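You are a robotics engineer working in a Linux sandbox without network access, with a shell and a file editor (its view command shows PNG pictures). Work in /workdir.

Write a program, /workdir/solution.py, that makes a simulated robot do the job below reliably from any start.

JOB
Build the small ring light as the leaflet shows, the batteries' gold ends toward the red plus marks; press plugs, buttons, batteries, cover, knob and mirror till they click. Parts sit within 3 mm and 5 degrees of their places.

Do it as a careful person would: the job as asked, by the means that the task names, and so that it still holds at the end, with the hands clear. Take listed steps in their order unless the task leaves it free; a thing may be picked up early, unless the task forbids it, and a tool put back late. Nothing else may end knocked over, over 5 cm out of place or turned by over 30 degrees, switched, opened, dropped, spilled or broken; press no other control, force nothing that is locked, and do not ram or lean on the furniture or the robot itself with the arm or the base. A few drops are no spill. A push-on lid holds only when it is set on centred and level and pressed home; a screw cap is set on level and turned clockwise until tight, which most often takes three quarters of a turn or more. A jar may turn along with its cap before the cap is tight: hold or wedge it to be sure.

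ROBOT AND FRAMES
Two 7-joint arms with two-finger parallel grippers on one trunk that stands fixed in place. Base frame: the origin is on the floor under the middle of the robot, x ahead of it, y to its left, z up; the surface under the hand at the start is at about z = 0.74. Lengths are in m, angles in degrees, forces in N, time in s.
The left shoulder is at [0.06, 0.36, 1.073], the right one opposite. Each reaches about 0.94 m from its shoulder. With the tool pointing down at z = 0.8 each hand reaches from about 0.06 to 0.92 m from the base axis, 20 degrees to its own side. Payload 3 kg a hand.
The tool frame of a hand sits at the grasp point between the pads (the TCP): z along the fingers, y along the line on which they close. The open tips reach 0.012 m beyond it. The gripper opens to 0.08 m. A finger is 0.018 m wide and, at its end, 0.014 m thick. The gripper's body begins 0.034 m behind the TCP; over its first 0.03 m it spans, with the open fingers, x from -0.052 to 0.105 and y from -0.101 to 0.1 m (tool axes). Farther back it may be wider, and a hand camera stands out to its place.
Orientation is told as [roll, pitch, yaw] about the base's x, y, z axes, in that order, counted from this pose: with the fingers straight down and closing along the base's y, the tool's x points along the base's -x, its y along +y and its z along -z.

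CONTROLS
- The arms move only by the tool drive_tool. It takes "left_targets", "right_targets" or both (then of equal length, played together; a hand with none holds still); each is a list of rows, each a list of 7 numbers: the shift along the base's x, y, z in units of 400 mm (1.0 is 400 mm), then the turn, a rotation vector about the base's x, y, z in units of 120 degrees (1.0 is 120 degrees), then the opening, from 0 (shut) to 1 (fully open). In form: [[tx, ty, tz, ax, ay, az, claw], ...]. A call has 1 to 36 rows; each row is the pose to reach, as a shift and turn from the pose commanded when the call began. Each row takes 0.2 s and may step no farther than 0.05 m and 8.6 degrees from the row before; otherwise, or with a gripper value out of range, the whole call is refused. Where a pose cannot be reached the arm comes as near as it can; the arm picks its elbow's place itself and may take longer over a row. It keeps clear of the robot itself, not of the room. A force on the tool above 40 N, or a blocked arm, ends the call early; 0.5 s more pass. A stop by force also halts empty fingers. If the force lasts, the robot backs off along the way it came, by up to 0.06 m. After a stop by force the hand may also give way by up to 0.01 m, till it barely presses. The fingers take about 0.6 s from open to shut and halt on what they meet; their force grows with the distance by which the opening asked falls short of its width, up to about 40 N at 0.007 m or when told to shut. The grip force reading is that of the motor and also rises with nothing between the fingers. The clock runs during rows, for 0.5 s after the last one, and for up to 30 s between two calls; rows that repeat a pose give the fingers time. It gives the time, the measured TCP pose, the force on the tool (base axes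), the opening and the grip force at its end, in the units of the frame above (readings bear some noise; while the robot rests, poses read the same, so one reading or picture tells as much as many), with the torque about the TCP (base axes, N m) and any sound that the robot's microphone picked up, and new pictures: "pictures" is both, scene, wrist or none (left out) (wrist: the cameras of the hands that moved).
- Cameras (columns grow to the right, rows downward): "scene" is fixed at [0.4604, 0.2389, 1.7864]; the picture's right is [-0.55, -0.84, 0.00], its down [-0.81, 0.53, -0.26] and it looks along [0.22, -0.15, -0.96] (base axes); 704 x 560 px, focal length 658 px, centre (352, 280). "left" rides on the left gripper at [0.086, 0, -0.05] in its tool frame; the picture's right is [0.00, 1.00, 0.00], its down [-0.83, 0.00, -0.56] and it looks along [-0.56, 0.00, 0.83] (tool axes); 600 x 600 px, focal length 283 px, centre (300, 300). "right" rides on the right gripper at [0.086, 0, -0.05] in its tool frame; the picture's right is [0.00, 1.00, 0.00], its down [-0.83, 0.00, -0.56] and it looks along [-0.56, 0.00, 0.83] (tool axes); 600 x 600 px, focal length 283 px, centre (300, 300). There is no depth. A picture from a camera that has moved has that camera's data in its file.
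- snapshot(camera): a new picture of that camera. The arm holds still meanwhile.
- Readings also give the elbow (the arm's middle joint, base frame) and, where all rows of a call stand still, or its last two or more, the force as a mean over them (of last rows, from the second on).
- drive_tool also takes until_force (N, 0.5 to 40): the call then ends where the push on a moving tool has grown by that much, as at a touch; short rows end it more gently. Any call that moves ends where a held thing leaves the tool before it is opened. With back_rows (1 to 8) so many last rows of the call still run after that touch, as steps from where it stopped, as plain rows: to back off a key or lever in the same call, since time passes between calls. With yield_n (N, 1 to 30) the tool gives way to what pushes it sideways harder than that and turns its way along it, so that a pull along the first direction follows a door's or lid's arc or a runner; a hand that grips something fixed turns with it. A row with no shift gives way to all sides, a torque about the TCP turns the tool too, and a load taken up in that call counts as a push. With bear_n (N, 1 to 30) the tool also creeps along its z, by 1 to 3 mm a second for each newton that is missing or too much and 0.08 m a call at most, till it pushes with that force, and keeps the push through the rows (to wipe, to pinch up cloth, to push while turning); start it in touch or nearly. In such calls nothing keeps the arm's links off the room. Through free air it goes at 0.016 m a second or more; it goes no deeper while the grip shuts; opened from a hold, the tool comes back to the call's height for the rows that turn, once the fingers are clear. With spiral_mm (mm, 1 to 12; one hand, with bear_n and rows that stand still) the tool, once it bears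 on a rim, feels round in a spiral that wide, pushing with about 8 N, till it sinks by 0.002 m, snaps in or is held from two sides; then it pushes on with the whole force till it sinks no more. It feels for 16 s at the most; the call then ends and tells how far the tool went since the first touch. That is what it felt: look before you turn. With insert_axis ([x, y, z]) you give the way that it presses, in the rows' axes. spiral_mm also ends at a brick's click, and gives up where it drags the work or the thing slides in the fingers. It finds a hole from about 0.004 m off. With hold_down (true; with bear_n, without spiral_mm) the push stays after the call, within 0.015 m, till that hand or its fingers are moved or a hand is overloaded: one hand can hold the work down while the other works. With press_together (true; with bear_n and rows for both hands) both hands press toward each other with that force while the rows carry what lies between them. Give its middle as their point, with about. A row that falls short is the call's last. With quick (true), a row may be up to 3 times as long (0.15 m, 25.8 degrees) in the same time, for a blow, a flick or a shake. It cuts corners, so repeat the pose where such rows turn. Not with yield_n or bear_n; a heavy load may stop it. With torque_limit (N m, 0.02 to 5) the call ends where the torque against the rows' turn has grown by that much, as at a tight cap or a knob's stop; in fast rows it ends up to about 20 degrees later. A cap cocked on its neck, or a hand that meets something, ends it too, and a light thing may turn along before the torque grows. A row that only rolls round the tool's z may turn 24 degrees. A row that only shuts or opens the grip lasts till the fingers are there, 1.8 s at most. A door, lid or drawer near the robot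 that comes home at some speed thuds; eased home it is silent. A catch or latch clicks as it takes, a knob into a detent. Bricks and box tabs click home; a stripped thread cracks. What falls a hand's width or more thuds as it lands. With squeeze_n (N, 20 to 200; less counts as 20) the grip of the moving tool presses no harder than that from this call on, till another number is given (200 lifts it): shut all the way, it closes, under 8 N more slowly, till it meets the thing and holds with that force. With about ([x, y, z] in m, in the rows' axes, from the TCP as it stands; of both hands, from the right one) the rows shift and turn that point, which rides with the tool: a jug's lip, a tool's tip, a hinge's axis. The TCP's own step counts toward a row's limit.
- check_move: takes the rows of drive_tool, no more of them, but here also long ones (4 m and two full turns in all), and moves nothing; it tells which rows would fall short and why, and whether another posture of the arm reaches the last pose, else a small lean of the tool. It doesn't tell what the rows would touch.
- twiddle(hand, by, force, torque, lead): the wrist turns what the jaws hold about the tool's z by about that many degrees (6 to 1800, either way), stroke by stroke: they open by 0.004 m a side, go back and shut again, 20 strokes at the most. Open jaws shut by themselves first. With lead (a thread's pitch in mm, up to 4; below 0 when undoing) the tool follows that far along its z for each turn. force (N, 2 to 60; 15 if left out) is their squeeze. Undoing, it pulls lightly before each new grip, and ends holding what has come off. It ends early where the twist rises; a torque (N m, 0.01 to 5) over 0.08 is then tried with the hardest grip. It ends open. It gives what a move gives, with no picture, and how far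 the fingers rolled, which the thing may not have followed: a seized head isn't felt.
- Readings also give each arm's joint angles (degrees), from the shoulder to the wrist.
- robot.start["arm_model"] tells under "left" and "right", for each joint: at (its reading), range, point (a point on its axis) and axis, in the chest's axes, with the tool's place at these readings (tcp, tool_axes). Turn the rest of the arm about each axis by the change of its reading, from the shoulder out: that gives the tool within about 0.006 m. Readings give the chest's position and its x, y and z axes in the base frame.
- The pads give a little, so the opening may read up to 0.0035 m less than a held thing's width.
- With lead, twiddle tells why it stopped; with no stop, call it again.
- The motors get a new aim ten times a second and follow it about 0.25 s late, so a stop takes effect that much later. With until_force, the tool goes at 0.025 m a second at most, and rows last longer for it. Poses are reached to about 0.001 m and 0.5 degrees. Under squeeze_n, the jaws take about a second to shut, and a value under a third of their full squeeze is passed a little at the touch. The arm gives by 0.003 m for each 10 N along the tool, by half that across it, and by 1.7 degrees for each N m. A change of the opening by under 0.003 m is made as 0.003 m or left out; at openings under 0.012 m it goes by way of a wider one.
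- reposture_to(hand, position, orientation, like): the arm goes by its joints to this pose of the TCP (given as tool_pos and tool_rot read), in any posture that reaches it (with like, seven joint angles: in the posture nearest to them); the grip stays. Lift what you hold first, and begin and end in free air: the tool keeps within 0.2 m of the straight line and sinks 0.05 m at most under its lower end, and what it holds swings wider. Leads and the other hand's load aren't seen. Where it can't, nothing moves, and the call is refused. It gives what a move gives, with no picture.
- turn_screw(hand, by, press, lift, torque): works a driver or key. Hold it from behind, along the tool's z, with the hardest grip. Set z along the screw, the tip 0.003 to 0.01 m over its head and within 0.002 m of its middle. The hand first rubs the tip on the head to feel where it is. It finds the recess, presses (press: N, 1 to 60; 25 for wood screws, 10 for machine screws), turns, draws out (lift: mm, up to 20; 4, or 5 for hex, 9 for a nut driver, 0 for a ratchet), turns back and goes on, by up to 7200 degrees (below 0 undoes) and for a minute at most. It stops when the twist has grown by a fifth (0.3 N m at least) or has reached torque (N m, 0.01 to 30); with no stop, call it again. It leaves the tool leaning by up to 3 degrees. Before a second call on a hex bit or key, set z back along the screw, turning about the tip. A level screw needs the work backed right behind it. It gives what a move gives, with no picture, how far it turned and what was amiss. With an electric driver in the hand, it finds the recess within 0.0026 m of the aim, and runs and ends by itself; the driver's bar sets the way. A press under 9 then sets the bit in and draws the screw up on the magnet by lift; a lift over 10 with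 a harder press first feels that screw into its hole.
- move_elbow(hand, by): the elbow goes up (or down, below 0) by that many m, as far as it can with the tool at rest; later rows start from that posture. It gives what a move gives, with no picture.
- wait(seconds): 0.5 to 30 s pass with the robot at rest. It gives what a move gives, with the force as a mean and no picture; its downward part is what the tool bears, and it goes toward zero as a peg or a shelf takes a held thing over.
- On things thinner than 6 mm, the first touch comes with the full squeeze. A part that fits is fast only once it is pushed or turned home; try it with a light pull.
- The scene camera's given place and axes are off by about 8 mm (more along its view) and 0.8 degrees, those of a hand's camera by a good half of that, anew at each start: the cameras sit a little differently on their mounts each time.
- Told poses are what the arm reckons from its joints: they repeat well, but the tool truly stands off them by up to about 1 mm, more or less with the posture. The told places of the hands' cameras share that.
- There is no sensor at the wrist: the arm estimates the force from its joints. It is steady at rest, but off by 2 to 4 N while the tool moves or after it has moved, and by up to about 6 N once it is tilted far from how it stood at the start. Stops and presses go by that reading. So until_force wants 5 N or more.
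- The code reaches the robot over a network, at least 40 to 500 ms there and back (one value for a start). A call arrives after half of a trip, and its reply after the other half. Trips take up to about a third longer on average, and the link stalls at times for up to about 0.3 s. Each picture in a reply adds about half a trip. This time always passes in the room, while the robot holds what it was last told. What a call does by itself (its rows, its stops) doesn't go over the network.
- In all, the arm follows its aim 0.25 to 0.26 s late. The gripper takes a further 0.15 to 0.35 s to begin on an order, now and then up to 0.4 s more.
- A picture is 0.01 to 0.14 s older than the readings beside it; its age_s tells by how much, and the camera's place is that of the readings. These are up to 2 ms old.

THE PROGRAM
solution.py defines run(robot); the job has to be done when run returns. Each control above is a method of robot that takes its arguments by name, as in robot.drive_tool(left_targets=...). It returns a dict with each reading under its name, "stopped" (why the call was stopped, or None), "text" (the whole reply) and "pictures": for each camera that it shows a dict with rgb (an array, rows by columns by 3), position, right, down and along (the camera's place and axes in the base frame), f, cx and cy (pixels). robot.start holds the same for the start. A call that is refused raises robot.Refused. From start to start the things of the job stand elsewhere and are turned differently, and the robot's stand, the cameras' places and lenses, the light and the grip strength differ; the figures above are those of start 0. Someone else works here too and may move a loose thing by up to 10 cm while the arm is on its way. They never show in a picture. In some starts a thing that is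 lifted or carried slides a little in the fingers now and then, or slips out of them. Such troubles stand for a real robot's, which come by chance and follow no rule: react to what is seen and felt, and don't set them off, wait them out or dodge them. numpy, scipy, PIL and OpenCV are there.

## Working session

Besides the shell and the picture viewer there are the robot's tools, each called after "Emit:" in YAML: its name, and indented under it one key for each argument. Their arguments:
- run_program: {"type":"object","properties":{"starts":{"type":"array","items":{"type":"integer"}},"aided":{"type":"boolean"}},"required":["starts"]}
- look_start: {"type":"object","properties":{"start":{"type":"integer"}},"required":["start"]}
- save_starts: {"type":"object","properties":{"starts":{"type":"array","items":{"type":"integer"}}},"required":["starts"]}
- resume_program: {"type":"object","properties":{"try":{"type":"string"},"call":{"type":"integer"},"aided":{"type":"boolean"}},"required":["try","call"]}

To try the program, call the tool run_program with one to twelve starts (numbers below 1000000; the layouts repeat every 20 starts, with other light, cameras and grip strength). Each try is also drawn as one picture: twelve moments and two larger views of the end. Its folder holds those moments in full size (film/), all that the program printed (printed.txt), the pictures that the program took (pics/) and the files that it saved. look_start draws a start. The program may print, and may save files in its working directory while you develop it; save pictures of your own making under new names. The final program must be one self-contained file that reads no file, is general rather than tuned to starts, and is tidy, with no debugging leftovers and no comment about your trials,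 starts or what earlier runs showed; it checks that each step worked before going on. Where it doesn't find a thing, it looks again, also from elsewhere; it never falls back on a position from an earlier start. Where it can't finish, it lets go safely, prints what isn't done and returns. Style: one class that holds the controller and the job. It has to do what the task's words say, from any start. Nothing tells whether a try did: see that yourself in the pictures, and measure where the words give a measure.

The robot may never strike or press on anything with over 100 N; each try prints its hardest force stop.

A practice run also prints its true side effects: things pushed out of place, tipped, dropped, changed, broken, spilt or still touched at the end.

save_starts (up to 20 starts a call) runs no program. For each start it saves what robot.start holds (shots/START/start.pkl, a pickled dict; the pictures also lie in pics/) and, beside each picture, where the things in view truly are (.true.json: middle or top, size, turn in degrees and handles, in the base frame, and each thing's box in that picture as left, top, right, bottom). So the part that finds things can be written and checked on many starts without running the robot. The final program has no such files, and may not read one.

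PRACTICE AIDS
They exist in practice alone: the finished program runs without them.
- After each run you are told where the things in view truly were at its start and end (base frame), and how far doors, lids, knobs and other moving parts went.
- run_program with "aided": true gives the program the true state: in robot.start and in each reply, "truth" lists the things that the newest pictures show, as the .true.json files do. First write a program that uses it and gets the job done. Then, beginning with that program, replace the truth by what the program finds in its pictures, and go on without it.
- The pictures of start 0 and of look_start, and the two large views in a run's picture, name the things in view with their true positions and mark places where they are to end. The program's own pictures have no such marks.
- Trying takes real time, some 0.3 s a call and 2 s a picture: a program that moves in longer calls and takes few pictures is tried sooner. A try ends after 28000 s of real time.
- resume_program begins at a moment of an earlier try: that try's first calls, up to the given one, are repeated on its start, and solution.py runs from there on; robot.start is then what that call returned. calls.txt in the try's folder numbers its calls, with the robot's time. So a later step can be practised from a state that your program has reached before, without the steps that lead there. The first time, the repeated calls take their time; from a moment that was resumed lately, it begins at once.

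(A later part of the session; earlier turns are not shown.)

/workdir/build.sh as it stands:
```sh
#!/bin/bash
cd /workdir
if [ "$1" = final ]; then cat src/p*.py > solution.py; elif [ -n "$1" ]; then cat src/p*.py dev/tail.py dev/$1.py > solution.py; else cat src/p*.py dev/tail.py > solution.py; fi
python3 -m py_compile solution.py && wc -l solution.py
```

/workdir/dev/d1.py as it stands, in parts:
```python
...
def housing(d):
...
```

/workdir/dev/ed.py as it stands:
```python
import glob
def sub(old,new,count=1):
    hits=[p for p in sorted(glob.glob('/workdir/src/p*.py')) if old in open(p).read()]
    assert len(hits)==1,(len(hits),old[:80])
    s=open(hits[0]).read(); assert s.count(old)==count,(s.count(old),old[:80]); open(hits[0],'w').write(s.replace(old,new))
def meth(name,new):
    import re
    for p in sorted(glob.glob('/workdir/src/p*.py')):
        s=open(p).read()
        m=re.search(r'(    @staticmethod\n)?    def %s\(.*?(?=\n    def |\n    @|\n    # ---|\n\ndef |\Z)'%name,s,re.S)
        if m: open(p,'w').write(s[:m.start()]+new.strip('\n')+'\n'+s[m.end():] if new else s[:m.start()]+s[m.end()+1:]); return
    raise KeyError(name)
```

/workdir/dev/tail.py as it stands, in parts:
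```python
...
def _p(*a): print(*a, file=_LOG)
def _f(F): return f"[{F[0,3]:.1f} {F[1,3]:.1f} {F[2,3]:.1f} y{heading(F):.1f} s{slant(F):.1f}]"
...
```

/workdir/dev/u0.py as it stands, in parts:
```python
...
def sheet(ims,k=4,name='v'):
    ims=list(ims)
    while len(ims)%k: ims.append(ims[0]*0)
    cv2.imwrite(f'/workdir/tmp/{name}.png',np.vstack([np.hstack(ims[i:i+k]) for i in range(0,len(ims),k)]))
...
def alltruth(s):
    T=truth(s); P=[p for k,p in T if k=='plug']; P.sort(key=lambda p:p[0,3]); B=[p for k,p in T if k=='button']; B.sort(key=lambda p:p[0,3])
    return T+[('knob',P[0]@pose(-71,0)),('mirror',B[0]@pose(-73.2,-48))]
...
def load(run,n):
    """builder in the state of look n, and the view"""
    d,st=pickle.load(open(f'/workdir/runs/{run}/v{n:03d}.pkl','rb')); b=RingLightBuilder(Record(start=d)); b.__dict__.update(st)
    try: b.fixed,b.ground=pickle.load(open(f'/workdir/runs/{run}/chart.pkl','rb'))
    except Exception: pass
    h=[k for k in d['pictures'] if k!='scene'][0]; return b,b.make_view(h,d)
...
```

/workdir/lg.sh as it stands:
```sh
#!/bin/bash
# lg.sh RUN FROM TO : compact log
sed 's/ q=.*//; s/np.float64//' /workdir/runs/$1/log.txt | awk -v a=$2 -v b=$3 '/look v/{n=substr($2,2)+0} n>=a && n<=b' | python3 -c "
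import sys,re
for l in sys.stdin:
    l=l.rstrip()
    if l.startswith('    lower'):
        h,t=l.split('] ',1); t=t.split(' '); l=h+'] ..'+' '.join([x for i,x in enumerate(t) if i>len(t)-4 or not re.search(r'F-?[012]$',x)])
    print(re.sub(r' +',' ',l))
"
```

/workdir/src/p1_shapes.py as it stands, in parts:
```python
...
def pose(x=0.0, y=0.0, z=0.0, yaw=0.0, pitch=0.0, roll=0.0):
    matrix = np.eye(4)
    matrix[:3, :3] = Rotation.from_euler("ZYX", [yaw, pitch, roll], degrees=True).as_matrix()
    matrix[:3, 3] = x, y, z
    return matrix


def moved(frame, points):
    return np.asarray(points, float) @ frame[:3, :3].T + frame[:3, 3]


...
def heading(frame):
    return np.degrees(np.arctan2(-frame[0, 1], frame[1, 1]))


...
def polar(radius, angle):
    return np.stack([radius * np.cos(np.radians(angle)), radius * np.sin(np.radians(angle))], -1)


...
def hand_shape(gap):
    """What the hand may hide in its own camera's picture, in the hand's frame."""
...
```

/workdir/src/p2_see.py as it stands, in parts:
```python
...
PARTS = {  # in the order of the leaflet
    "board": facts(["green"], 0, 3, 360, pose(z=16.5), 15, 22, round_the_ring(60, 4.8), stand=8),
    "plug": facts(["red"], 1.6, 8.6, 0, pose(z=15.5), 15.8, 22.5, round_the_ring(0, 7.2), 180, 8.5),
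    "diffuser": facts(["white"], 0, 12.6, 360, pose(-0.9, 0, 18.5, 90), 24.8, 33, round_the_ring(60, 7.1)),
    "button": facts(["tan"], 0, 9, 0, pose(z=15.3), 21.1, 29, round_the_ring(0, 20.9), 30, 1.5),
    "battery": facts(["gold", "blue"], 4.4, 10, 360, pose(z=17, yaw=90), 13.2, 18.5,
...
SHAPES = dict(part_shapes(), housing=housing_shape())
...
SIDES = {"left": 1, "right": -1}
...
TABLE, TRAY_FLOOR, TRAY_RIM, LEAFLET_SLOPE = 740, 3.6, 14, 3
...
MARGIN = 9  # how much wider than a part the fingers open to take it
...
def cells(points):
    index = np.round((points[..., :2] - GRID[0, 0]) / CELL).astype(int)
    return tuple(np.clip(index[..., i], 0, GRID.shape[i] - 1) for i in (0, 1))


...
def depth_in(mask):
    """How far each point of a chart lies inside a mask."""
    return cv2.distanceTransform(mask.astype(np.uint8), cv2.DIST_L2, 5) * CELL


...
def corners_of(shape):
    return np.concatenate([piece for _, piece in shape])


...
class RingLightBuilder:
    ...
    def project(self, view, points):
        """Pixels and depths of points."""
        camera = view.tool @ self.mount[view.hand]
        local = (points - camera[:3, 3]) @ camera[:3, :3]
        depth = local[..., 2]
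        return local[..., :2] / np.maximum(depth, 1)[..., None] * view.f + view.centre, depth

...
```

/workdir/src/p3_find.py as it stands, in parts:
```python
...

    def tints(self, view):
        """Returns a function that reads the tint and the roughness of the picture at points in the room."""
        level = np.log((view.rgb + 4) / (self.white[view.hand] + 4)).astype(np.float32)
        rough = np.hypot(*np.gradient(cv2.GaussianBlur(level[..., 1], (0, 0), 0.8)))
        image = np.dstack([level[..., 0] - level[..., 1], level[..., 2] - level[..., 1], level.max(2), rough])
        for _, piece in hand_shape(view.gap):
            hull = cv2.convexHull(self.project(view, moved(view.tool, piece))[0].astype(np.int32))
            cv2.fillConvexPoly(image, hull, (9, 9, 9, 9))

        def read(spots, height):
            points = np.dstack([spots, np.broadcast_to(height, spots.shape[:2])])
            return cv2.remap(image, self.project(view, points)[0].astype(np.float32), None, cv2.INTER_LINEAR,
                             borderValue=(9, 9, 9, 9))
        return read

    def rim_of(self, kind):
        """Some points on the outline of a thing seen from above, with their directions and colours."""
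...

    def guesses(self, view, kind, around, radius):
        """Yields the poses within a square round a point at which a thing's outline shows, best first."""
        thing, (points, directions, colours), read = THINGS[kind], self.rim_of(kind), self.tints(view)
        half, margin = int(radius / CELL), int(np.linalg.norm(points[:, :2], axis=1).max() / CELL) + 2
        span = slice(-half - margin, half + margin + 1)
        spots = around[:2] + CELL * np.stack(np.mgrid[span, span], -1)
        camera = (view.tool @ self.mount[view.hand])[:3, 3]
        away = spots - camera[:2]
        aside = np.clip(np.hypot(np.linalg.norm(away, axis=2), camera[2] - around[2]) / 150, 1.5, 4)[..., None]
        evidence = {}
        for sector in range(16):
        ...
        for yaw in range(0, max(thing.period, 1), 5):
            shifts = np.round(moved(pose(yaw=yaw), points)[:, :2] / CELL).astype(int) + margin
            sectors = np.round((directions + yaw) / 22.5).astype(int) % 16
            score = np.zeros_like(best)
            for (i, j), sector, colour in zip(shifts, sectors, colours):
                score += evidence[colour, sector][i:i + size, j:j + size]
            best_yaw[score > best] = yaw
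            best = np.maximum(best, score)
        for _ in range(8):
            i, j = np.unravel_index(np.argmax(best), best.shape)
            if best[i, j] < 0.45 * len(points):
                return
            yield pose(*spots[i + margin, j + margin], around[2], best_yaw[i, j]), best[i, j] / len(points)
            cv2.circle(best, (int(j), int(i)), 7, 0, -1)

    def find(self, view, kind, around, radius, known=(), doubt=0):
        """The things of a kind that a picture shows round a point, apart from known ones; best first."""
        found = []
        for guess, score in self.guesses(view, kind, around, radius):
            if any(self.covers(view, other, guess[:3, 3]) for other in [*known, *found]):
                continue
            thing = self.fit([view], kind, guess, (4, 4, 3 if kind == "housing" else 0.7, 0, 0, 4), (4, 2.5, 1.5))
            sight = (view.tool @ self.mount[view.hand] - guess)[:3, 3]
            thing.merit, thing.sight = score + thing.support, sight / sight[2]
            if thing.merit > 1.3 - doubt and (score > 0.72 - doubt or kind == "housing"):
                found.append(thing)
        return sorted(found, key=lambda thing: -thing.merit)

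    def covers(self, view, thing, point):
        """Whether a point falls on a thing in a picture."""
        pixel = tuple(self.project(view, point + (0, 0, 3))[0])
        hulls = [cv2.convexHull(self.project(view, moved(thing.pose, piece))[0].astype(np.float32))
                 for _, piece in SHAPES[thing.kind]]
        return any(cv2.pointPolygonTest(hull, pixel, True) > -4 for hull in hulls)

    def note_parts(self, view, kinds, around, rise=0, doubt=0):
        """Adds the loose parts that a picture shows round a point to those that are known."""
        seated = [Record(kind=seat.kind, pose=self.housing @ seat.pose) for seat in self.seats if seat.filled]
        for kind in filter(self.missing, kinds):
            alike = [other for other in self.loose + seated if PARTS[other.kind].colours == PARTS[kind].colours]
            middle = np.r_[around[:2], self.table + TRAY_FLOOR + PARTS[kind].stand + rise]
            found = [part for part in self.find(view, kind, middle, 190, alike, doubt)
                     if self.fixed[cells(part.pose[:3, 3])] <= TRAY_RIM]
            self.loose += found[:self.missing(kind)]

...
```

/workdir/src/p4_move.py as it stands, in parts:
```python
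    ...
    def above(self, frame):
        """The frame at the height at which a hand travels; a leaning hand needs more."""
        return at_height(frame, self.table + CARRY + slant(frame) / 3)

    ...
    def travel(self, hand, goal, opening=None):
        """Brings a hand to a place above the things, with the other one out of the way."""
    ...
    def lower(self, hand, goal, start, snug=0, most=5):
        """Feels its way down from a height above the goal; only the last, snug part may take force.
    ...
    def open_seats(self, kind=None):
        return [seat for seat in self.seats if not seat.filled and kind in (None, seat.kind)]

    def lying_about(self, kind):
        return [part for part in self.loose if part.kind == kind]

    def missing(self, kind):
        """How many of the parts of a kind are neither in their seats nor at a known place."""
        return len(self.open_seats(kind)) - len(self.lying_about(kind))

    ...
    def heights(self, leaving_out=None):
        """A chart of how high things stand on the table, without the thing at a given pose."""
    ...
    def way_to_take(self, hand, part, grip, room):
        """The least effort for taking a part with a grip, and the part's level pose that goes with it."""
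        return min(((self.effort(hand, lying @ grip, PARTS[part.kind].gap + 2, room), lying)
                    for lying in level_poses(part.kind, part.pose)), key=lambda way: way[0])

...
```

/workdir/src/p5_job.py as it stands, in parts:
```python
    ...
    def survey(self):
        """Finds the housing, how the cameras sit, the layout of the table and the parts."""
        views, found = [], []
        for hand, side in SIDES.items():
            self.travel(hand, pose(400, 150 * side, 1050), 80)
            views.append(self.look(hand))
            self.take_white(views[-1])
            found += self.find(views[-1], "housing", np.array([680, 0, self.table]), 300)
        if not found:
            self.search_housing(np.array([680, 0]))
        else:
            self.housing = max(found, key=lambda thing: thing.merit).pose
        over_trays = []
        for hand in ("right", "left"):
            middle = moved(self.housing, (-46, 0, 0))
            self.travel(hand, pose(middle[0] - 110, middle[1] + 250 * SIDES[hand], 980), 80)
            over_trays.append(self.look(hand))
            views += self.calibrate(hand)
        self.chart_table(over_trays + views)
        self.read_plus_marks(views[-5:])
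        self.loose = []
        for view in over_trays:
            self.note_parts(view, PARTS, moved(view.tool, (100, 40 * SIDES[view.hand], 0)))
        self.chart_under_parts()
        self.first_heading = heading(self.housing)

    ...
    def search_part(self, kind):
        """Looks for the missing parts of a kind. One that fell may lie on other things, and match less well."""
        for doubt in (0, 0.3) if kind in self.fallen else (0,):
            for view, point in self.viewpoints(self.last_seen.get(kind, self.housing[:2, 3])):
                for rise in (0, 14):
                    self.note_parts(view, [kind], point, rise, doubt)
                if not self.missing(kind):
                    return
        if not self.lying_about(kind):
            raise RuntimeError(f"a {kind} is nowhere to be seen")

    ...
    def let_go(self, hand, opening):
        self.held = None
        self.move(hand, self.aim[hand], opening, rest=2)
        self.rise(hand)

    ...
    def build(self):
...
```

```bash
cd /workdir/dev; export OMP_NUM_THREADS=1 OPENBLAS_NUM_THREADS=1; cat > w4.py <<'E'
exec(open('u0.py').read())
ims=[]
for n in (27,28,30,31,32,40):
    b,v=load('025_start223',n); ims.append(cv2.resize(v.rgb[::-1,::-1,::-1].clip(0,255).astype('B'),(420,420)))
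sheet(ims,3)
E
python3 w4.py; cd ..; ./lg.sh 025_start223 40 47 | cut -c1-170;  ./lg.sh 025_start224 33 44 | cut -c1-170
```

```text
 look v040 right [623.8 -24.3 890.2 y27.7 s0.5] t=316.7 from look_at
 look v041 right [620.2 -301.2 890.4 y5.4 s0.4] t=322.0 from look_at
TROUBLE a board is nowhere to be seen advance>search_part
 park right swivel 13 -> 11
 look v042 left [676.9 115.2 909.8 y-19.6 s0.4] t=330.7 from look_at
 look v043 left [678.7 80.2 910.0 y25.2 s0.3] t=336.5 from look_at
 find board [643.6 -4.1 750.8 y-39.7 s0.0] 1.31
PLAN board left cost 10.3 at [643.6 -4.1 767.3 y-39.7 s0.0] makeshift False cpu 0.0
 look v044 left [664.1 30.9 802.4 y-39.6 s0.3] t=341.5 from pick
 look v045 left [643.2 -3.5 802.3 y-39.6 s0.3] t=343.8 from pick
 refit board in track_part [644.4 -6.0 744.8 y-40.2 s0.0] step [ 1.85 -0.96 -6.03 -0. -0. -0.48] sup 0.47
TROUBLE the board was not where it had been advance>pick>track_part
 park left swivel 42 -> 9
 look v046 right [602.8 -26.2 909.6 y28.6 s0.3] t=353.9 from look_at
 look v047 right [630.4 -48.3 910.4 y73.7 s0.3] t=359.2 from look_at
 look v033 left [519.9 47.9 802.4 y-104.1 s0.4] t=209.7 from place
 refit board in track_held [520.0 47.6 785.7 y-104.4 s0.5] step [ 0.27 0.04 -0.23 0.04 -0.13 -0.25] sup 0.96
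 refit housing in track_housing [536.1 111.5 740.2 y-164.3 s0.0] step [ 0.22 -0.13 0.1 0. -0. 0.19] sup 0.75
 lower [519.9 47.8 761.7 y-104.0 s0.1] ..-0.1(-0.1,-0.2)F4 -0.3(-0.2,-0.4)F8/-4,1 -0.0(-0.2,-0.3)F2
 -> False -0.3 gap 14.8
 look v034 left [519.9 47.8 801.7 y-104.1 s0.3] t=227.2 from lies_in
 fit housing [536.1 111.5 740.1 y-164.2 s0.0] step [-0.03 -0. -0.17 0. 0. 0.03] sup 0.77
 fit board [519.9 47.5 744.8 y-104.4 s0.3] step [ 0.07 -0.02 -0.01 -0.27 0.13 -0.13] sup 0.71
PLAN board left cost 41.1 at [728.5 453.6 769.1 y11.3 s7.0] makeshift True cpu 0.1
 park left swivel 65 -> 11
 look v035 left [712.0 496.8 804.0 y10.9 s7.0] t=235.3 from pick
 look v036 left [728.1 453.3 804.2 y10.9 s7.0] t=237.4 from pick
 refit board in track_part [728.0 453.7 752.0 y11.3 s0.0] step [-0.47 0.17 0.22 0. -0. 0.02] sup 0.79
 grasp off [ 0.57 -0.67 0.21] gap 14.8 F [-1.1 0. -0.6] grip 30.4
SPOT [540.0 -30.0 740.1 y-90.0 s0.0] hand [540.0 -30.0 757.4 y-90.0 s7.0] cpu 5.9
 look v037 left [540.3 -30.7 804.6 y-89.9 s6.8] t=253.7 from set_down
 refit board in track_held [540.4 -30.3 786.9 y-89.8 s0.2] step [-0.36 0.05 -0.35 -0.03 -0.26 0.1 ] sup 0.93
 lower [539.9 -30.4 757.8 y-90.1 s6.7] ..0.4(0.3,-0.2)F1 -0.1(0.1,0.3)F3 -0.2(0.1,0.6)F1
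 -> False -0.1 gap 14.8
PLAN board right cost 3.2 at [540.0 -30.0 756.6 y90.0 s0.0] makeshift False cpu 0.0
 park left swivel 80 -> 12
 look v038 right [487.1 -30.2 801.6 y90.2 s0.5] t=271.4 from pick
 look v039 right [540.2 -29.8 802.2 y90.3 s0.4] t=273.4 from pick
 refit board in track_part [540.1 -28.3 740.2 y-89.3 s0.0] step [-1.73 0.13 0.05 -0. 0. 0.65] sup 0.09
TROUBLE the board was not where it had been advance>pick>track_part
 look v040 right [499.8 -52.4 909.8 y29.0 s0.3] t=278.5 from look_at
 look v041 right [526.9 -73.6 910.0 y74.1 s0.4] t=283.5 from look_at
 look v042 right [530.4 -27.1 850.1 y-16.1 s0.2] t=289.3 from look_at
 park right swivel 1 -> 11
 look v043 left [482.6 406.5 980.3 y4.7 s0.2] t=296.8 from look_at
 look v044 left [488.1 154.3 980.8 y-20.6 s0.3] t=301.5 from look_at
 park left swivel 8 -> 14
```

View /workdir/tmp/v.png

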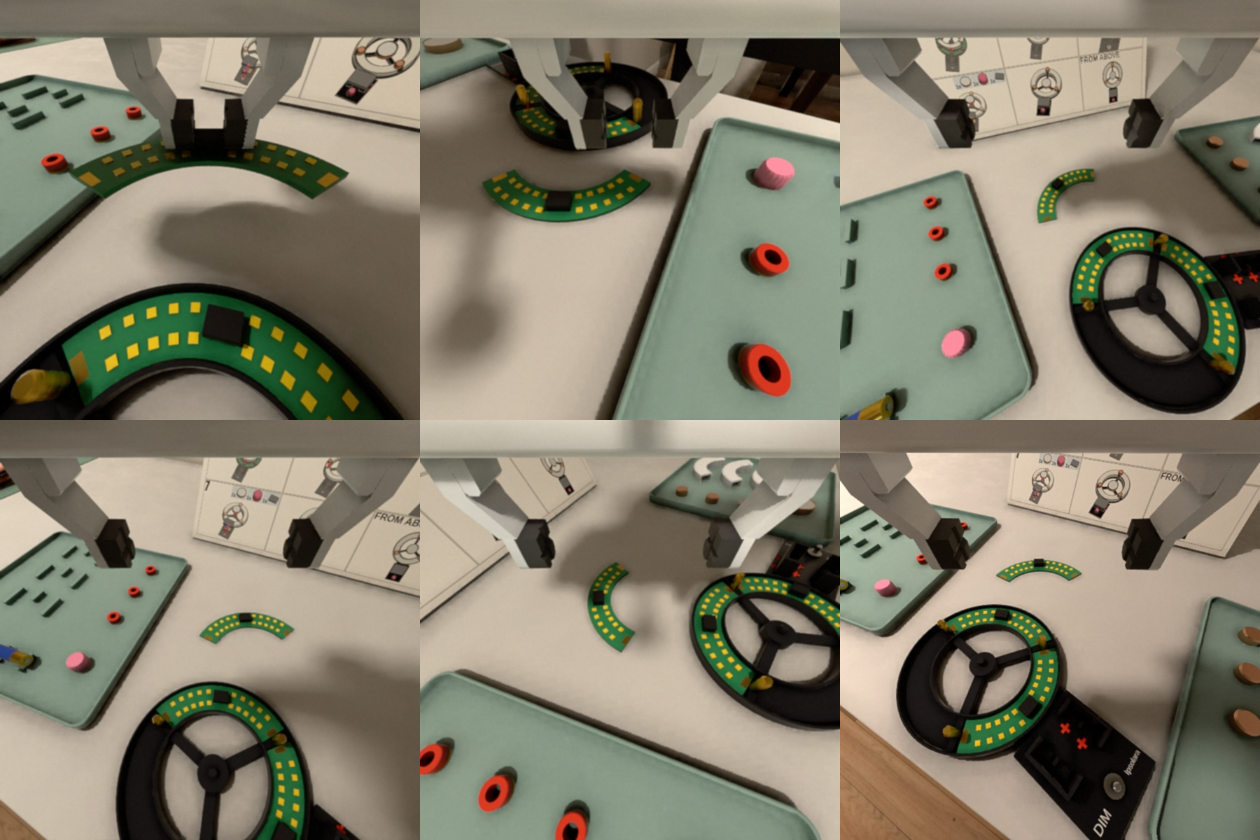

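```bash
cd /workdir/dev; export OMP_NUM_THREADS=1 OPENBLAS_NUM_THREADS=1; cat > w5.py <<'E'
exec(open('u0.py').read())
for run,ns,at in (('025_start223',(30,31,32,33,34,40),(770,70)),('025_start224',(40,41,42,44),(560,-30))):
  for n in ns:
    b,v=load(run,n); o=[]
    seated=[Record(kind=s.kind,pose=b.housing@s.pose) for s in b.seats if s.filled]
    for lv in (0,3.6,11.6,25.6):
        f=b.find(v,'board',np.r_[at,740+lv],190,seated,0.3); o.append(f'{lv}:'+' '.join(f'({t.pose[0,3]:.0f},{t.pose[1,3]:.0f}) {t.merit-t.support:.2f}+{t.support:.2f}' for t in f))
    print(run,n,' | '.join(o))
E
python3 w5.py
```

```text
025_start223 30 0:(645,-12) 0.94+0.45 | 3.6: | 11.6:(641,-6) 0.89+0.32 | 25.6:
025_start223 31 0:(645,-8) 0.96+0.49 | 3.6:(642,-10) 0.94+0.46 | 11.6:(642,-7) 0.86+0.25 | 25.6:
025_start223 32 0:(771,70) 0.81+0.96 | 3.6: | 11.6: | 25.6:
025_start223 33 0: | 3.6: | 11.6: | 25.6:
025_start223 34 0: | 3.6: | 11.6: | 25.6:
025_start223 40 0: | 3.6: | 11.6: | 25.6:
025_start224 40 0:(509,-24) 0.88+0.91 | 3.6:(508,-25) 0.81+0.91 | 11.6:(556,0) 0.80+0.36 | 25.6:
025_start224 41 0:(509,-24) 0.89+0.89 | 3.6: | 11.6: | 25.6:
025_start224 42 0:(509,-24) 0.91+0.94 | 3.6:(509,-24) 0.85+0.92 | 11.6: | 25.6:
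025_start224 44 0: | 3.6: | 11.6: | 25.6:
```

```bash
cd /workdir/dev; export OMP_NUM_THREADS=1 OPENBLAS_NUM_THREADS=1; cat > e20.py <<'E'
from ed import *
sub('''    def tints(self, view):
        """Returns a function that reads the tint and the roughness of the picture at points in the room."""
''','''    def tints(self, view, known=()):
        """Returns a function that reads the tint and the roughness of the picture at points in the room.

        The hand and any known things are blanked out.
        """
''')
sub('''        for _, piece in hand_shape(view.gap):
            hull = cv2.convexHull(self.project(view, moved(view.tool, piece))[0].astype(np.int32))
            cv2.fillConvexPoly(image, hull, (9, 9, 9, 9))
''','''        for shape, frame in [(hand_shape(view.gap), view.tool), *((SHAPES[thing.kind], thing.pose) for thing in known)]:
            for _, piece in shape:
                hull = cv2.convexHull(self.project(view, moved(frame, piece))[0].astype(np.int32))
                cv2.fillConvexPoly(image, hull, (9, 9, 9, 9))
''')
sub('''    def guesses(self, view, kind, around, radius):''','''    def guesses(self, view, kind, around, radius, known):''')
sub('''self.rim_of(kind), self.tints(view)''','''self.rim_of(kind), self.tints(view, known)''')
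sub('''self.guesses(view, kind, around, radius):''','''self.guesses(view, kind, around, radius, known):''')
sub('''        for _ in range(8):
            i, j = np.unravel''','''        for _ in range(16):
            i, j = np.unravel''')
meth('note_parts','''    def note_parts(self, view, kind, around, rises=(0,), doubt=0):
        """Adds the loose parts that a picture shows round a point, at some heights above their rests."""
        seated = [Record(kind=seat.kind, pose=self.housing @ seat.pose) for seat in self.seats if seat.filled]
        alike = [other for other in self.loose + seated if PARTS[other.kind].colours == PARTS[kind].colours]
        middles = [np.r_[around[:2], self.table + TRAY_FLOOR + PARTS[kind].stand + rise] for rise in rises]
        found = [part for middle in middles for part in self.find(view, kind, middle, 190, alike, doubt)]
        for part in sorted(found, key=lambda part: -part.merit):
            new = not any(self.covers(view, other, part.pose[:3, 3]) for other in self.lying_about(kind))
            if new and self.missing(kind) and self.fixed[cells(part.pose[:3, 3])] <= TRAY_RIM:
                self.loose.append(part)
''')
sub('''        for view in over_trays:
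            self.note_parts(view, PARTS, moved(view.tool, (100, 40 * SIDES[view.hand], 0)))
''','''        for view, kind in product(over_trays, PARTS):
            if self.missing(kind):
                self.note_parts(view, kind, moved(view.tool, (100, 40 * SIDES[view.hand], 0)))
''')
sub('''                for rise in (0, 14):
                    self.note_parts(view, [kind], point, rise, doubt)
''','''                self.note_parts(view, kind, point, {-1.2 * PARTS[kind].stand, 0, 14}, doubt)
''')
E
python3 e20.py; python3 w5.py
```

```text
025_start223 30 0:(771,70) 0.74+0.93 | 3.6:(764,78) 0.69+0.68 | 11.6:(758,79) 0.65+0.53 | 25.6:
025_start223 31 0:(772,70) 0.72+0.95 | 3.6:(770,69) 0.70+0.91 | 11.6:(761,71) 0.65+0.51 | 25.6:
025_start223 32 0:(771,70) 0.81+0.96 | 3.6:(770,72) 0.75+0.87 | 11.6: | 25.6:
025_start223 33 0: | 3.6: | 11.6: | 25.6:
025_start223 34 0:(773,70) 0.56+0.94 | 3.6:(769,68) 0.54+0.95 | 11.6:(754,70) 0.47+0.65 | 25.6:
025_start223 40 0:(773,70) 0.70+0.90 | 3.6:(764,75) 0.66+0.71 | 11.6:(761,57) 0.58+0.47 | 25.6:
025_start224 40 0:(509,-24) 0.88+0.91 (567,12) 0.59+0.42 | 3.6:(508,-25) 0.81+0.91 | 11.6:(511,-26) 0.73+0.42 | 25.6:
025_start224 41 0:(509,-24) 0.89+0.89 (567,12) 0.62+0.41 | 3.6:(509,-25) 0.82+0.91 (567,9) 0.62+0.45 | 11.6:(514,-29) 0.74+0.38 | 25.6:
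025_start224 42 0:(509,-24) 0.91+0.94 | 3.6:(509,-24) 0.85+0.92 | 11.6:(510,-21) 0.72+0.30 | 25.6:
025_start224 44 0:(508,-23) 0.60+0.87 | 3.6:(516,-20) 0.56+0.70 | 11.6:(513,-15) 0.54+0.60 | 25.6:
```

```bash
cd /workdir/dev; export OMP_NUM_THREADS=1 OPENBLAS_NUM_THREADS=1 MALLOC_MMAP_THRESHOLD_=1000000000 MALLOC_TRIM_THRESHOLD_=2000000000; cat > w6.py <<'E'
exec(open('u0.py').read())
import multiprocessing as mp
def one(run):
    B,_=load(run,16 if run!='024_start204' else 24); out=[]
    s=int(run.split('start')[1])%20; T=alltruth(s)
    # views: over trays, calibration, and late in the job
    N=len(glob.glob(f'/workdir/runs/{run}/v*.pkl'))
    for n in ((3,8,9,14) if run!='024_start204' else (11,16,17,22)):
        _,v=load(run,n); c=moved(v.tool,(100,0,0))
        for k in PARTS:
            for rise in {0,14,-1.2*PARTS[k].stand}:
                for t in B.find(v,k,np.r_[c[:2],B.table+3.6+PARTS[k].stand+rise],190,(),0.3):
                    if B.fixed[cells(t.pose[:3,3])]>TRAY_RIM: continue
                    d=min(np.linalg.norm(t.pose[:2,3]-p[:2,3]) for kk,p in T if kk==k)
                    out.append((run[-3:],n,k,rise,round(t.merit-t.support,2),round(t.support,2),round(d)))
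    return out
with mp.Pool(2) as P: R=sum(P.map(one,[f'024_start{s}' for s in range(200,212)]),[])
pickle.dump(R,open('../tmp/R.pkl','wb'))
F=[r for r in R if r[6]>25]; print(len(R),len(F))
print('false accepted now',[r for r in F if r[4]>.72 and r[4]+r[5]>1.3])
print('false w high support',[r for r in F if r[4]<=.72 and r[5]>.75])
print('true gained',len([r for r in R if r[6]<=25 and r[4]<=.72 and r[5]>.85 and r[4]+r[5]>1.3]),'true now',len([r for r in R if r[6]<=25 and r[4]>.72 and r[4]+r[5]>1.3]))
import collections; print(collections.Counter(r[2] for r in F))
E
time timeout 570 python3 w6.py
```

```text
multiprocessing.pool.RemoteTraceback: 
"""
Traceback (most recent call last):
  File "/workdir/dev/w6.py", line 14, in one
    d=min(np.linalg.norm(t.pose[:2,3]-p[:2,3]) for kk,p in T if kk==k)
ValueError: min() iterable argument is empty
"""

The above exception was the direct cause of the following exception:

Traceback (most recent call last):
  File "/workdir/dev/w6.py", line 17, in <module>
    with mp.Pool(2) as P: R=sum(P.map(one,[f'024_start{s}' for s in range(200,212)]),[])
                                ~~~~~^^^^^^^^^^^^^^^^^^^^^^^^^^^^^^^^^^^^^^^^^^^^^^^
ValueError: min() iterable argument is empty

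real	5m46.544s
user	9m39.662s
sys	0m0.735s
```

```bash
cd /workdir/dev; export OMP_NUM_THREADS=1 OPENBLAS_NUM_THREADS=1 MALLOC_MMAP_THRESHOLD_=1000000000 MALLOC_TRIM_THRESHOLD_=2000000000; sed -i 's/T=alltruth(s)/T=alltruth(s)+[(p.kind,p.pose) for p in B.loose]/; s/for kk,p in T if kk==k)/for kk,p in T+[(k,pose())] if kk==k)/' w6.py; time timeout 575 python3 w6.py
```

```text
1108 474
false accepted now [('200', 8, 'plug', 14, np.float64(0.92), np.float64(0.77), 26), ('201', 14, 'plug', 0, np.float64(0.93), np.float64(0.42), 174), ('201', 14, 'cover', 14, np.float64(0.73), np.float64(0.62), 435), ('204', 16, 'plug', 14, np.float64(0.87), np.float64(0.67), 27), ('204', 16, 'battery', 14, np.float64(0.81), np.float64(0.77), 26), ('204', 22, 'plug', 0, np.float64(0.91), np.float64(0.5), 184), ('206', 8, 'plug', 14, np.float64(0.86), np.float64(0.57), 26), ('206', 8, 'plug', 14, np.float64(0.87), np.float64(0.53), 26), ('207', 14, 'plug', 0, np.float64(0.94), np.float64(0.38), 192), ('210', 8, 'plug', 14, np.float64(0.88), np.float64(0.7), 26), ('210', 14, 'plug', 0, np.float64(0.95), np.float64(0.5), 251)]
false w high support []
true gained 4 true now 567
Counter({'cover': 339, 'button': 51, 'board': 40, 'plug': 22, 'diffuser': 20, 'battery': 2})
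real	5m8.295s
user	10m8.437s
sys	0m0.701s
```

```bash
cd /workdir/dev; export OMP_NUM_THREADS=1 OPENBLAS_NUM_THREADS=1; cat > e21.py <<'E'
from ed import *
sub('''            thing.merit, thing.sight = score + thing.support, sight / sight[2]
            if thing.merit > 1.3 - doubt and (score > 0.72 - doubt or kind == "housing"):
''','''            failures = sum(np.linalg.norm((thing.pose - frame)[:2, 3]) < 15 for frame in self.failed_grasps)
            thing.merit, thing.sight = score + thing.support - 0.1 * failures, sight / sight[2]
            if thing.merit > 1.3 - doubt and (score > 0.72 - doubt or thing.support > 0.85 or kind == "housing"):
''')
sub('''        for doubt in (0, 0.3) if kind in self.fallen else (0,):
''','''        for doubt in (0, 0.3):
''')
sub('''"""Looks for the missing parts of a kind. One that fell may lie on other things, and match less well."""''',
'''"""Looks for the missing parts of a kind. One may lie on other things, and match less well."""''')
E
python3 e21.py; cd ..; ./build.sh short; grep -n "def search_part" -A11 src/p5_job.py; grep -n "def find(" -A16 src/p3_find.py; head -c 600 runs/025_start223/calls.txt; grep -n "230\.\|229\.\|228\." runs/025_start223/calls.txt
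```

```text
1357 solution.py
72:    def search_part(self, kind):
73-        """Looks for the missing parts of a kind. One may lie on other things, and match less well."""
74-        for doubt in (0, 0.3):
75-            for view, point in self.viewpoints(self.last_seen.get(kind, self.housing[:2, 3])):
76-                self.note_parts(view, kind, point, {-1.2 * PARTS[kind].stand, 0, 14}, doubt)
77-                if not self.missing(kind):
78-                    return
79-        if not self.lying_about(kind):
80-            raise RuntimeError(f"a {kind} is nowhere to be seen")
81-
82-    def track_housing(self, view):
83-        """Corrects the housing's pose from a close picture; returns how far it had shifted."""
76:    def find(self, view, kind, around, radius, known=(), doubt=0):
77-        """The things of a kind that a picture shows round a point, apart from known ones; best first."""
78-        found = []
79-        for guess, score in self.guesses(view, kind, around, radius, known):
80-            if any(self.covers(view, other, guess[:3, 3]) for other in [*known, *found]):
81-                continue
82-            thing = self.fit([view], kind, guess, (4, 4, 3 if kind == "housing" else 0.7, 0, 0, 4), (4, 2.5, 1.5))
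83-            sight = (view.tool @ self.mount[view.hand] - guess)[:3, 3]
84-            failures = sum(np.linalg.norm((thing.pose - frame)[:2, 3]) < 15 for frame in self.failed_grasps)
85-            thing.merit, thing.sight = score + thing.support - 0.1 * failures, sight / sight[2]
86-            if thing.merit > 1.3 - doubt and (score > 0.72 - doubt or thing.support > 0.85 or kind == "housing"):
87-                found.append(thing)
88-        return sorted(found, key=lambda thing: -thing.merit)
89-
90-    def covers(self, view, thing, point):
91-        """Whether a point falls on a thing in a picture."""
92-        pixel = tuple(self.project(view, point + (0, 0, 3))[0])
1 0.9 s drive_tool
2 2.5 s reposture_to
3 4.3 s drive_tool
4 5.2 s drive_tool
5 10.5 s drive_tool
6 12.1 s reposture_to
7 14.0 s drive_tool
8 14.9 s drive_tool
9 20.3 s drive_tool
10 21.2 s drive_tool
11 23.8 s drive_tool
12 24.8 s drive_tool
13 26.6 s drive_tool
14 27.5 s drive_tool
15 30.0 s drive_tool
16 30.9 s drive_tool
17 33.4 s drive_tool
18 34.3 s drive_tool
19 36.2 s drive_tool
20 37.1 s drive_tool
21 42.4 s drive_tool
22 45.4 s reposture_to
23 47.3 s drive_tool
24 48.2 s drive_tool
25 50.7 s drive_tool
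26 51.6 s drive_tool
27 53.5 s drive_tool
28 54.4 s drive_tool
29 56.9 s drive_too128:128 228.9 s drive_tool
129:129 229.8 s drive_tool
564:564 1228.9 s drive_tool
565:565 1229.8 s drive_tool
```

```bash
cd /workdir/dev; cat > mover.py <<'E'

# ---- development: emulated moved parts
class Mover(Dev):
    rng = None
    def plan(self, kind):
        r = super().plan(kind); self.stale = r.part; return r
    def place(self):
        if self.rng is None: self.rng = np.random.default_rng(int(self.robot.start["pictures"]["scene"]["rgb"].sum()) % 100000); self.done = set()
        held, key = self.held, len(self.open_seats()); kind = held.seat.kind
        if key in self.done or held.makeshift: return super().place()
        self.done.add(key)
        if self.rng.random() > 0.5: return super().place()
        room = depth_in((self.ground >= 0) & (self.heights() < self.ground + 1)); c = corners_of(SHAPES[kind]); c = np.r_[c, (c + np.roll(c, 1, 0)) / 2]
        for _ in range(3000):
            xy = self.stale.pose[:2, 3] + polar(self.rng.uniform(30, 100), self.rng.uniform(0, 360))
            F = pose(*xy, self.table + self.ground[cells(xy)], heading(self.stale.pose) + self.rng.uniform(-60, 60))
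            if room[cells(moved(F, c))].min() < 4: continue
            cost, lying = self.way_to_take(held.hand, Record(kind=kind, pose=F), held.grip, room)
            if cost < 7: break
        else: return super().place()
        self.travel(held.hand, self.above(lying @ held.grip)); self.lower(held.hand, lying @ held.grip, 6, most=3)
        self.let_go(held.hand, PARTS[kind].gap + MARGIN); self.loose.append(self.stale); _p("MOVED", kind, _f(lying))
    def attempt(self, *steps):
        import io, contextlib
        with contextlib.redirect_stdout(io.StringIO()): return super().attempt(*steps)
def run(robot):
    Mover(robot).build(); _p("END")
E
cd ..; ./build.sh mover
```

```text
1371 solution.py
```

Emit:
run_program:
  starts: [240,241,243,247,251,258]

```text
start 240: the program ran to its end; ended at 1295 s after 817 calls; force stops 0; side effects: none; picture: runs/026_start240/film.png
truly, at the start (base frame, m): ring light housing middle [0.739, 0.167, 0.753], turned -96.0 degrees; curved lamp board middle [0.786, 0.475, 0.757], turned -95.0 degrees; curved diffuser middle [0.771, -0.207, 0.75], turned -87.0 degrees; curved lamp board middle [0.729, 0.481, 0.757], turned -95.0 degrees; curved diffuser middle [0.713, -0.21, 0.75], turned -87.0 degrees; curved lamp board middle [0.671, 0.486, 0.757], turned -95.0 degrees; curved diffuser middle [0.655, -0.212, 0.75], turned -87.0 degrees; link plug middle [0.776, 0.346, 0.748], turned -95.0 degrees; lock button middle [0.766, -0.077, 0.749], turned -87.0 degrees; link plug middle [0.724, 0.351, 0.748], turned -95.0 degrees; lock button middle [0.711, -0.079, 0.749], turned -87.0 degrees; link plug middle [0.672, 0.355, 0.748], turned -95.0 degrees; lock button middle [0.656, -0.082, 0.749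], turned -87.0 degrees; blue battery middle [0.598, 0.526, 0.755], turned -95.0 degrees; blue battery middle [0.59, 0.441, 0.755], turned -95.0 degrees; battery cover middle [0.59, -0.249, 0.749], turned -87.0 degrees
truly, at the end (base frame, m): ring light housing middle [0.66, 0.124, 0.753], turned -106.0 degrees; curved diffuser middle [0.743, 0.149, 0.754], turned -46.0 degrees; curved diffuser middle [0.717, 0.059, 0.754], turned -166.0 degrees; curved diffuser middle [0.652, 0.126, 0.754], turned 73.0 degrees; link plug middle [0.657, 0.066, 0.752], turned -45.0 degrees; lock button middle [0.657, 0.066, 0.766], turned -58.0 degrees; link plug middle [0.689, 0.176, 0.752], turned -172.0 degrees; lock button middle [0.689, 0.176, 0.766], turned -73.0 degrees; link plug middle [0.768, 0.093, 0.753], turned -114.0 degrees; lock button middle [0.768, 0.093, 0.766], turned -67.0 degrees; blue battery middle [0.588, 0.145, 0.757], turned -106.0 degrees; battery cover middle [0.597, 0.143, 0.764], turned -106.0 degrees; dimmer knob middle [0.555, 0.155, 0.757], turned -112.0 degrees; small round mirror middle [0.704, 0.111, 0.757], turned -55.0 degrees; left ring light part tray middle [0.69, 0.442, 0.746], turned -95.0 degrees; right ring light part tray middle [0.676, -0.169, 0.746], turned -87.0 degrees
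The ring light is built.

start 241: the program ran to its end; ended at 1039 s after 735 calls; force stops 0; side effects: none; picture: runs/026_start241/film.png
truly, at the start (base frame, m): ring light housing middle [0.608, 0.068, 0.753], turned 101.0 degrees; curved lamp board middle [0.655, 0.392, 0.757], turned -93.0 degrees; curved diffuser middle [0.694, -0.246, 0.75], turned -77.0 degrees; curved lamp board middle [0.597, 0.395, 0.757], turned -93.0 degrees; curved diffuser middle [0.638, -0.259, 0.75], turned -77.0 degrees; curved lamp board middle [0.539, 0.398, 0.757], turned -93.0 degrees; curved diffuser middle [0.581, -0.271, 0.75], turned -77.0 degrees; link plug middle [0.651, 0.262, 0.748], turned -93.0 degrees; lock button middle [0.668, -0.119, 0.749], turned -77.0 degrees; link plug middle [0.599, 0.265, 0.748], turned -93.0 degrees; lock button middle [0.614, -0.131, 0.749], turned -77.0 degrees; link plug middle [0.547, 0.267, 0.748], turned -93.0 degrees; lock button middle [0.561, -0.143, 0.749], turned -77.0 degrees; blue battery middle [0.465, 0.434, 0.755], turned -93.0 degrees; blue battery middle [0.461, 0.349, 0.755], turned -93.0 degrees; battery cover middle [0.523, -0.318, 0.749], turned -77.0 degrees
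truly, at the end (base frame, m): ring light housing middle [0.6, 0.067, 0.753], turned 103.0 degrees; curved diffuser middle [0.607, 0.069, 0.754], turned -78.0 degrees; curved diffuser middle [0.538, 0.006, 0.754], turned 163.0 degrees; curved lamp board middle [0.607, 0.069, 0.75], turned -78.0 degrees; curved diffuser middle [0.518, 0.097, 0.754], turned 42.0 degrees; lock button middle [0.599, 0.008, 0.766], turned -49.0 degrees; lock button middle [0.574, 0.12, 0.766], turned -36.0 degrees; lock button middle [0.49, 0.043, 0.766], turned -61.0 degrees; blue battery middle [0.655, 0.079, 0.757], turned 102.0 degrees; blue battery middle [0.673, 0.083, 0.757], turned 102.0 degrees; battery cover middle [0.664, 0.081, 0.764], turned -78.0 degrees; dimmer knob middle [0.707, 0.091, 0.757], turned -65.0 degrees; small round mirror middle [0.555, 0.057, 0.757], turned -50.0 degrees; left ring light part tray middle [0.56, 0.354, 0.746], turned -93.0 degrees; right ring light part tray middle [0.594, -0.225, 0.746], turned -77.0 degrees
The ring light is built.

start 243: the program ran to its end; ended at 904 s after 668 calls; force stops 0; side effects: none; picture: runs/026_start243/film.png
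truly, at the start (base frame, m): ring light housing middle [0.711, 0.003, 0.753], turned -73.0 degrees; curved lamp board middle [0.78, 0.372, 0.757], turned -84.0 degrees; curved diffuser middle [0.755, -0.345, 0.75], turned -95.0 degrees; curved lamp board middle [0.722, 0.366, 0.757], turned -84.0 degrees; curved diffuser middle [0.698, -0.34, 0.75], turned -95.0 degrees; curved lamp board middle [0.664, 0.359, 0.757], turned -84.0 degrees; curved diffuser middle [0.64, -0.335, 0.75], turned -95.0 degrees; link plug middle [0.796, 0.243, 0.748], turned -84.0 degrees; lock button middle [0.768, -0.216, 0.749], turned -95.0 degrees; link plug middle [0.744, 0.237, 0.748], turned -84.0 degrees; lock button middle [0.714, -0.211, 0.749], turned -95.0 degrees; link plug middle [0.693, 0.231, 0.748], turned -84.0 degrees; lock button middle [0.659, -0.207, 0.749], turned -95.0 degrees; blue battery middle [0.585, 0.383, 0.755], turned -84.0 degrees; blue battery middle [0.595, 0.299, 0.755], turned -84.0 degrees; battery cover middle [0.57, -0.363, 0.749], turned -95.0 degrees
truly, at the end (base frame, m): ring light housing middle [0.622, -0.022, 0.753], turned -48.0 degrees; curved diffuser middle [0.646, 0.062, 0.754], turned 12.0 degrees; curved diffuser middle [0.707, -0.008, 0.754], turned -108.0 degrees; curved diffuser middle [0.617, -0.027, 0.754], turned 132.0 degrees; lock button middle [0.67, -0.056, 0.766], turned -98.0 degrees; lock button middle [0.594, 0.029, 0.766], turned -68.0 degrees; link plug middle [0.706, 0.053, 0.752], turned -58.0 degrees; lock button middle [0.706, 0.053, 0.766], turned -68.0 degrees; blue battery middle [0.566, -0.072, 0.757], turned -48.0 degrees; battery cover middle [0.573, -0.066, 0.764], turned -48.0 degrees; dimmer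 knob middle [0.54, -0.096, 0.757], turned -21.0 degrees; small round mirror middle [0.656, 0.009, 0.757], turned -69.0 degrees; right ring light part tray middle [0.666, -0.296, 0.746], turned -95.0 degrees; left ring light part tray middle [0.692, 0.32, 0.746], turned -84.0 degrees
The ring light is built.

start 247: the program ran to its end; ended at 1142 s after 768 calls; force stops 0; side effects: none; picture: runs/026_start247/film.png
truly, at the start (base frame, m): ring light housing middle [0.758, -0.039, 0.753], turned 97.0 degrees; curved lamp board middle [0.846, 0.295, 0.757], turned -106.0 degrees; curved diffuser middle [0.836, -0.387, 0.75], turned -95.0 degrees; curved lamp board middle [0.79, 0.311, 0.757], turned -106.0 degrees; curved diffuser middle [0.778, -0.382, 0.75], turned -95.0 degrees; curved lamp board middle [0.734, 0.327, 0.757], turned -106.0 degrees; curved diffuser middle [0.72, -0.378, 0.75], turned -95.0 degrees; link plug middle [0.812, 0.169, 0.748], turned -106.0 degrees; lock button middle [0.848, -0.258, 0.749], turned -95.0 degrees; link plug middle [0.762, 0.184, 0.748], turned -106.0 degrees; lock button middle [0.794, -0.253, 0.749], turned -95.0 degrees; link plug middle [0.712, 0.198, 0.748], turned -106.0 degrees; lock button middle [0.739, -0.249, 0.749], turned -95.0 degrees; blue battery middle [0.67, 0.38, 0.755], turned -106.0 degrees; blue battery middle [0.647, 0.298, 0.755], turned -106.0 degrees; battery cover middle [0.651, -0.405, 0.749], turned -95.0 degrees
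truly, at the end (base frame, m): ring light housing middle [0.676, 0.006, 0.753], turned 122.0 degrees; curved diffuser middle [0.682, 0.01, 0.754], turned -58.0 degrees; curved diffuser middle [0.588, 0.008, 0.754], turned 62.0 degrees; curved diffuser middle [0.638, -0.072, 0.754], turned -179.0 degrees; link plug middle [0.58, -0.052, 0.752], turned -49.0 degrees; lock button middle [0.634, 0.048, 0.766], turned -46.0 degrees; lock button middle [0.58, -0.052, 0.766], turned -78.0 degrees; lock button middle [0.694, -0.049, 0.766], turned -66.0 degrees; blue battery middle [0.724, 0.036, 0.757], turned 121.0 degrees; blue battery middle [0.739, 0.045, 0.757], turned 122.0 degrees; battery cover middle [0.731, 0.041, 0.764], turned -58.0 degrees; dimmer knob middle [0.769, 0.064, 0.757], turned -60.0 degrees; small round mirror middle [0.636, -0.018, 0.757], turned -64.0 degrees; right ring light part tray middle [0.747, -0.338, 0.746], turned -95.0 degrees; left ring light part tray middle [0.745, 0.28, 0.746], turned -106.0 degrees
The ring light is built.

start 251: the program ran to its end; ended at 951 s after 695 calls; force stops 0; side effects: none; picture: runs/026_start251/film.png
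truly, at the start (base frame, m): ring light housing middle [0.525, -0.019, 0.753], turned -79.0 degrees; curved lamp board middle [0.628, 0.291, 0.757], turned -94.0 degrees; curved diffuser middle [0.637, -0.348, 0.75], turned -93.0 degrees; curved lamp board middle [0.57, 0.295, 0.757], turned -94.0 degrees; curved diffuser middle [0.579, -0.345, 0.75], turned -93.0 degrees; curved lamp board middle [0.512, 0.299, 0.757], turned -94.0 degrees; curved diffuser middle [0.521, -0.342, 0.75], turned -93.0 degrees; link plug middle [0.62, 0.161, 0.748], turned -94.0 degrees; lock button middle [0.645, -0.218, 0.749], turned -93.0 degrees; link plug middle [0.568, 0.165, 0.748], turned -94.0 degrees; lock button middle [0.59, -0.216, 0.749], turned -93.0 degrees; link plug middle [0.516, 0.168, 0.748], turned -94.0 degrees; lock button middle [0.535, -0.213, 0.749], turned -93.0 degrees; blue battery middle [0.438, 0.337, 0.755], turned -94.0 degrees; blue battery middle [0.432, 0.252, 0.755], turned -94.0 degrees; battery cover middle [0.452, -0.372, 0.749], turned -93.0 degrees
truly, at the end (base frame, m): ring light housing middle [0.521, -0.02, 0.753], turned -78.0 degrees; curved diffuser middle [0.514, -0.021, 0.754], turned 102.0 degrees; curved diffuser middle [0.584, 0.041, 0.754], turned -18.0 degrees; curved diffuser middle [0.603, -0.05, 0.754], turned -138.0 degrees; link plug middle [0.546, -0.073, 0.752], turned 174.0 degrees; lock button middle [0.523, 0.039, 0.766], turned -63.0 degrees; link plug middle [0.631, 0.003, 0.752], turned -67.0 degrees; lock button middle [0.631, 0.003, 0.766], turned -74.0 degrees; lock button middle [0.546, -0.073, 0.766], turned -65.0 degrees; blue battery middle [0.448, -0.036, 0.757], turned -78.0 degrees; battery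 cover middle [0.457, -0.034, 0.764], turned -78.0 degrees; dimmer knob middle [0.414, -0.043, 0.757], turned -52.0 degrees; small round mirror middle [0.567, -0.011, 0.757], turned -66.0 degrees; right ring light part tray middle [0.546, -0.301, 0.746], turned -93.0 degrees; left ring light part tray middle [0.532, 0.255, 0.746], turned -94.0 degrees
The ring light is built.

start 258: the program ran to its end; ended at 1265 s after 752 calls; force stops 0; side effects: none; picture: runs/026_start258/film.png
truly, at the start (base frame, m): ring light housing middle [0.591, 0.178, 0.753], turned -84.0 degrees; curved lamp board middle [0.693, 0.492, 0.757], turned -90.0 degrees; curved diffuser middle [0.661, -0.134, 0.75], turned -90.0 degrees; curved lamp board middle [0.635, 0.492, 0.757], turned -90.0 degrees; curved diffuser middle [0.603, -0.135, 0.75], turned -90.0 degrees; curved lamp board middle [0.577, 0.493, 0.757], turned -90.0 degrees; curved diffuser middle [0.545, -0.135, 0.75], turned -90.0 degrees; link plug middle [0.695, 0.362, 0.748], turned -90.0 degrees; lock button middle [0.662, -0.004, 0.749], turned -90.0 degrees; link plug middle [0.643, 0.362, 0.748], turned -90.0 degrees; lock button middle [0.607, -0.005, 0.749], turned -90.0 degrees; link plug middle [0.591, 0.362, 0.748], turned -90.0 degrees; lock button middle [0.552, -0.005, 0.749], turned -90.0 degrees; blue battery middle [0.501, 0.526, 0.755], turned -90.0 degrees; blue battery middle [0.501, 0.441, 0.755], turned -90.0 degrees; battery cover middle [0.478, -0.168, 0.749], turned -90.0 degrees
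truly, at the end (base frame, m): ring light housing middle [0.583, 0.179, 0.753], turned -83.0 degrees; curved diffuser middle [0.575, 0.179, 0.754], turned 97.0 degrees; curved diffuser middle [0.662, 0.14, 0.754], turned -143.0 degrees; curved diffuser middle [0.65, 0.234, 0.754], turned -23.0 degrees; lock button middle [0.694, 0.192, 0.766], turned -83.0 degrees; link plug middle [0.589, 0.237, 0.753], turned -138.0 degrees; lock button middle [0.603, 0.124, 0.766], turned -83.0 degrees; link plug middle [0.694, 0.192, 0.752], turned -83.0 degrees; lock button middle [0.589, 0.237, 0.766], turned -82.0 degrees; blue battery middle [0.527, 0.172, 0.757], turned -83.0 degrees; blue battery middle [0.508, 0.17, 0.757], turned -83.0 degrees; battery cover middle [0.517, 0.171, 0.764], turned -83.0 degrees; dimmer knob middle [0.474, 0.166, 0.757], turned -83.0 degrees; small round mirror middle [0.629, 0.184, 0.757], turned -69.0 degrees; left ring light part tray middle [0.6, 0.45, 0.746], turned -90.0 degrees; right ring light part tray middle [0.568, -0.093, 0.746], turned -90.0 degrees
The ring light is built.
```

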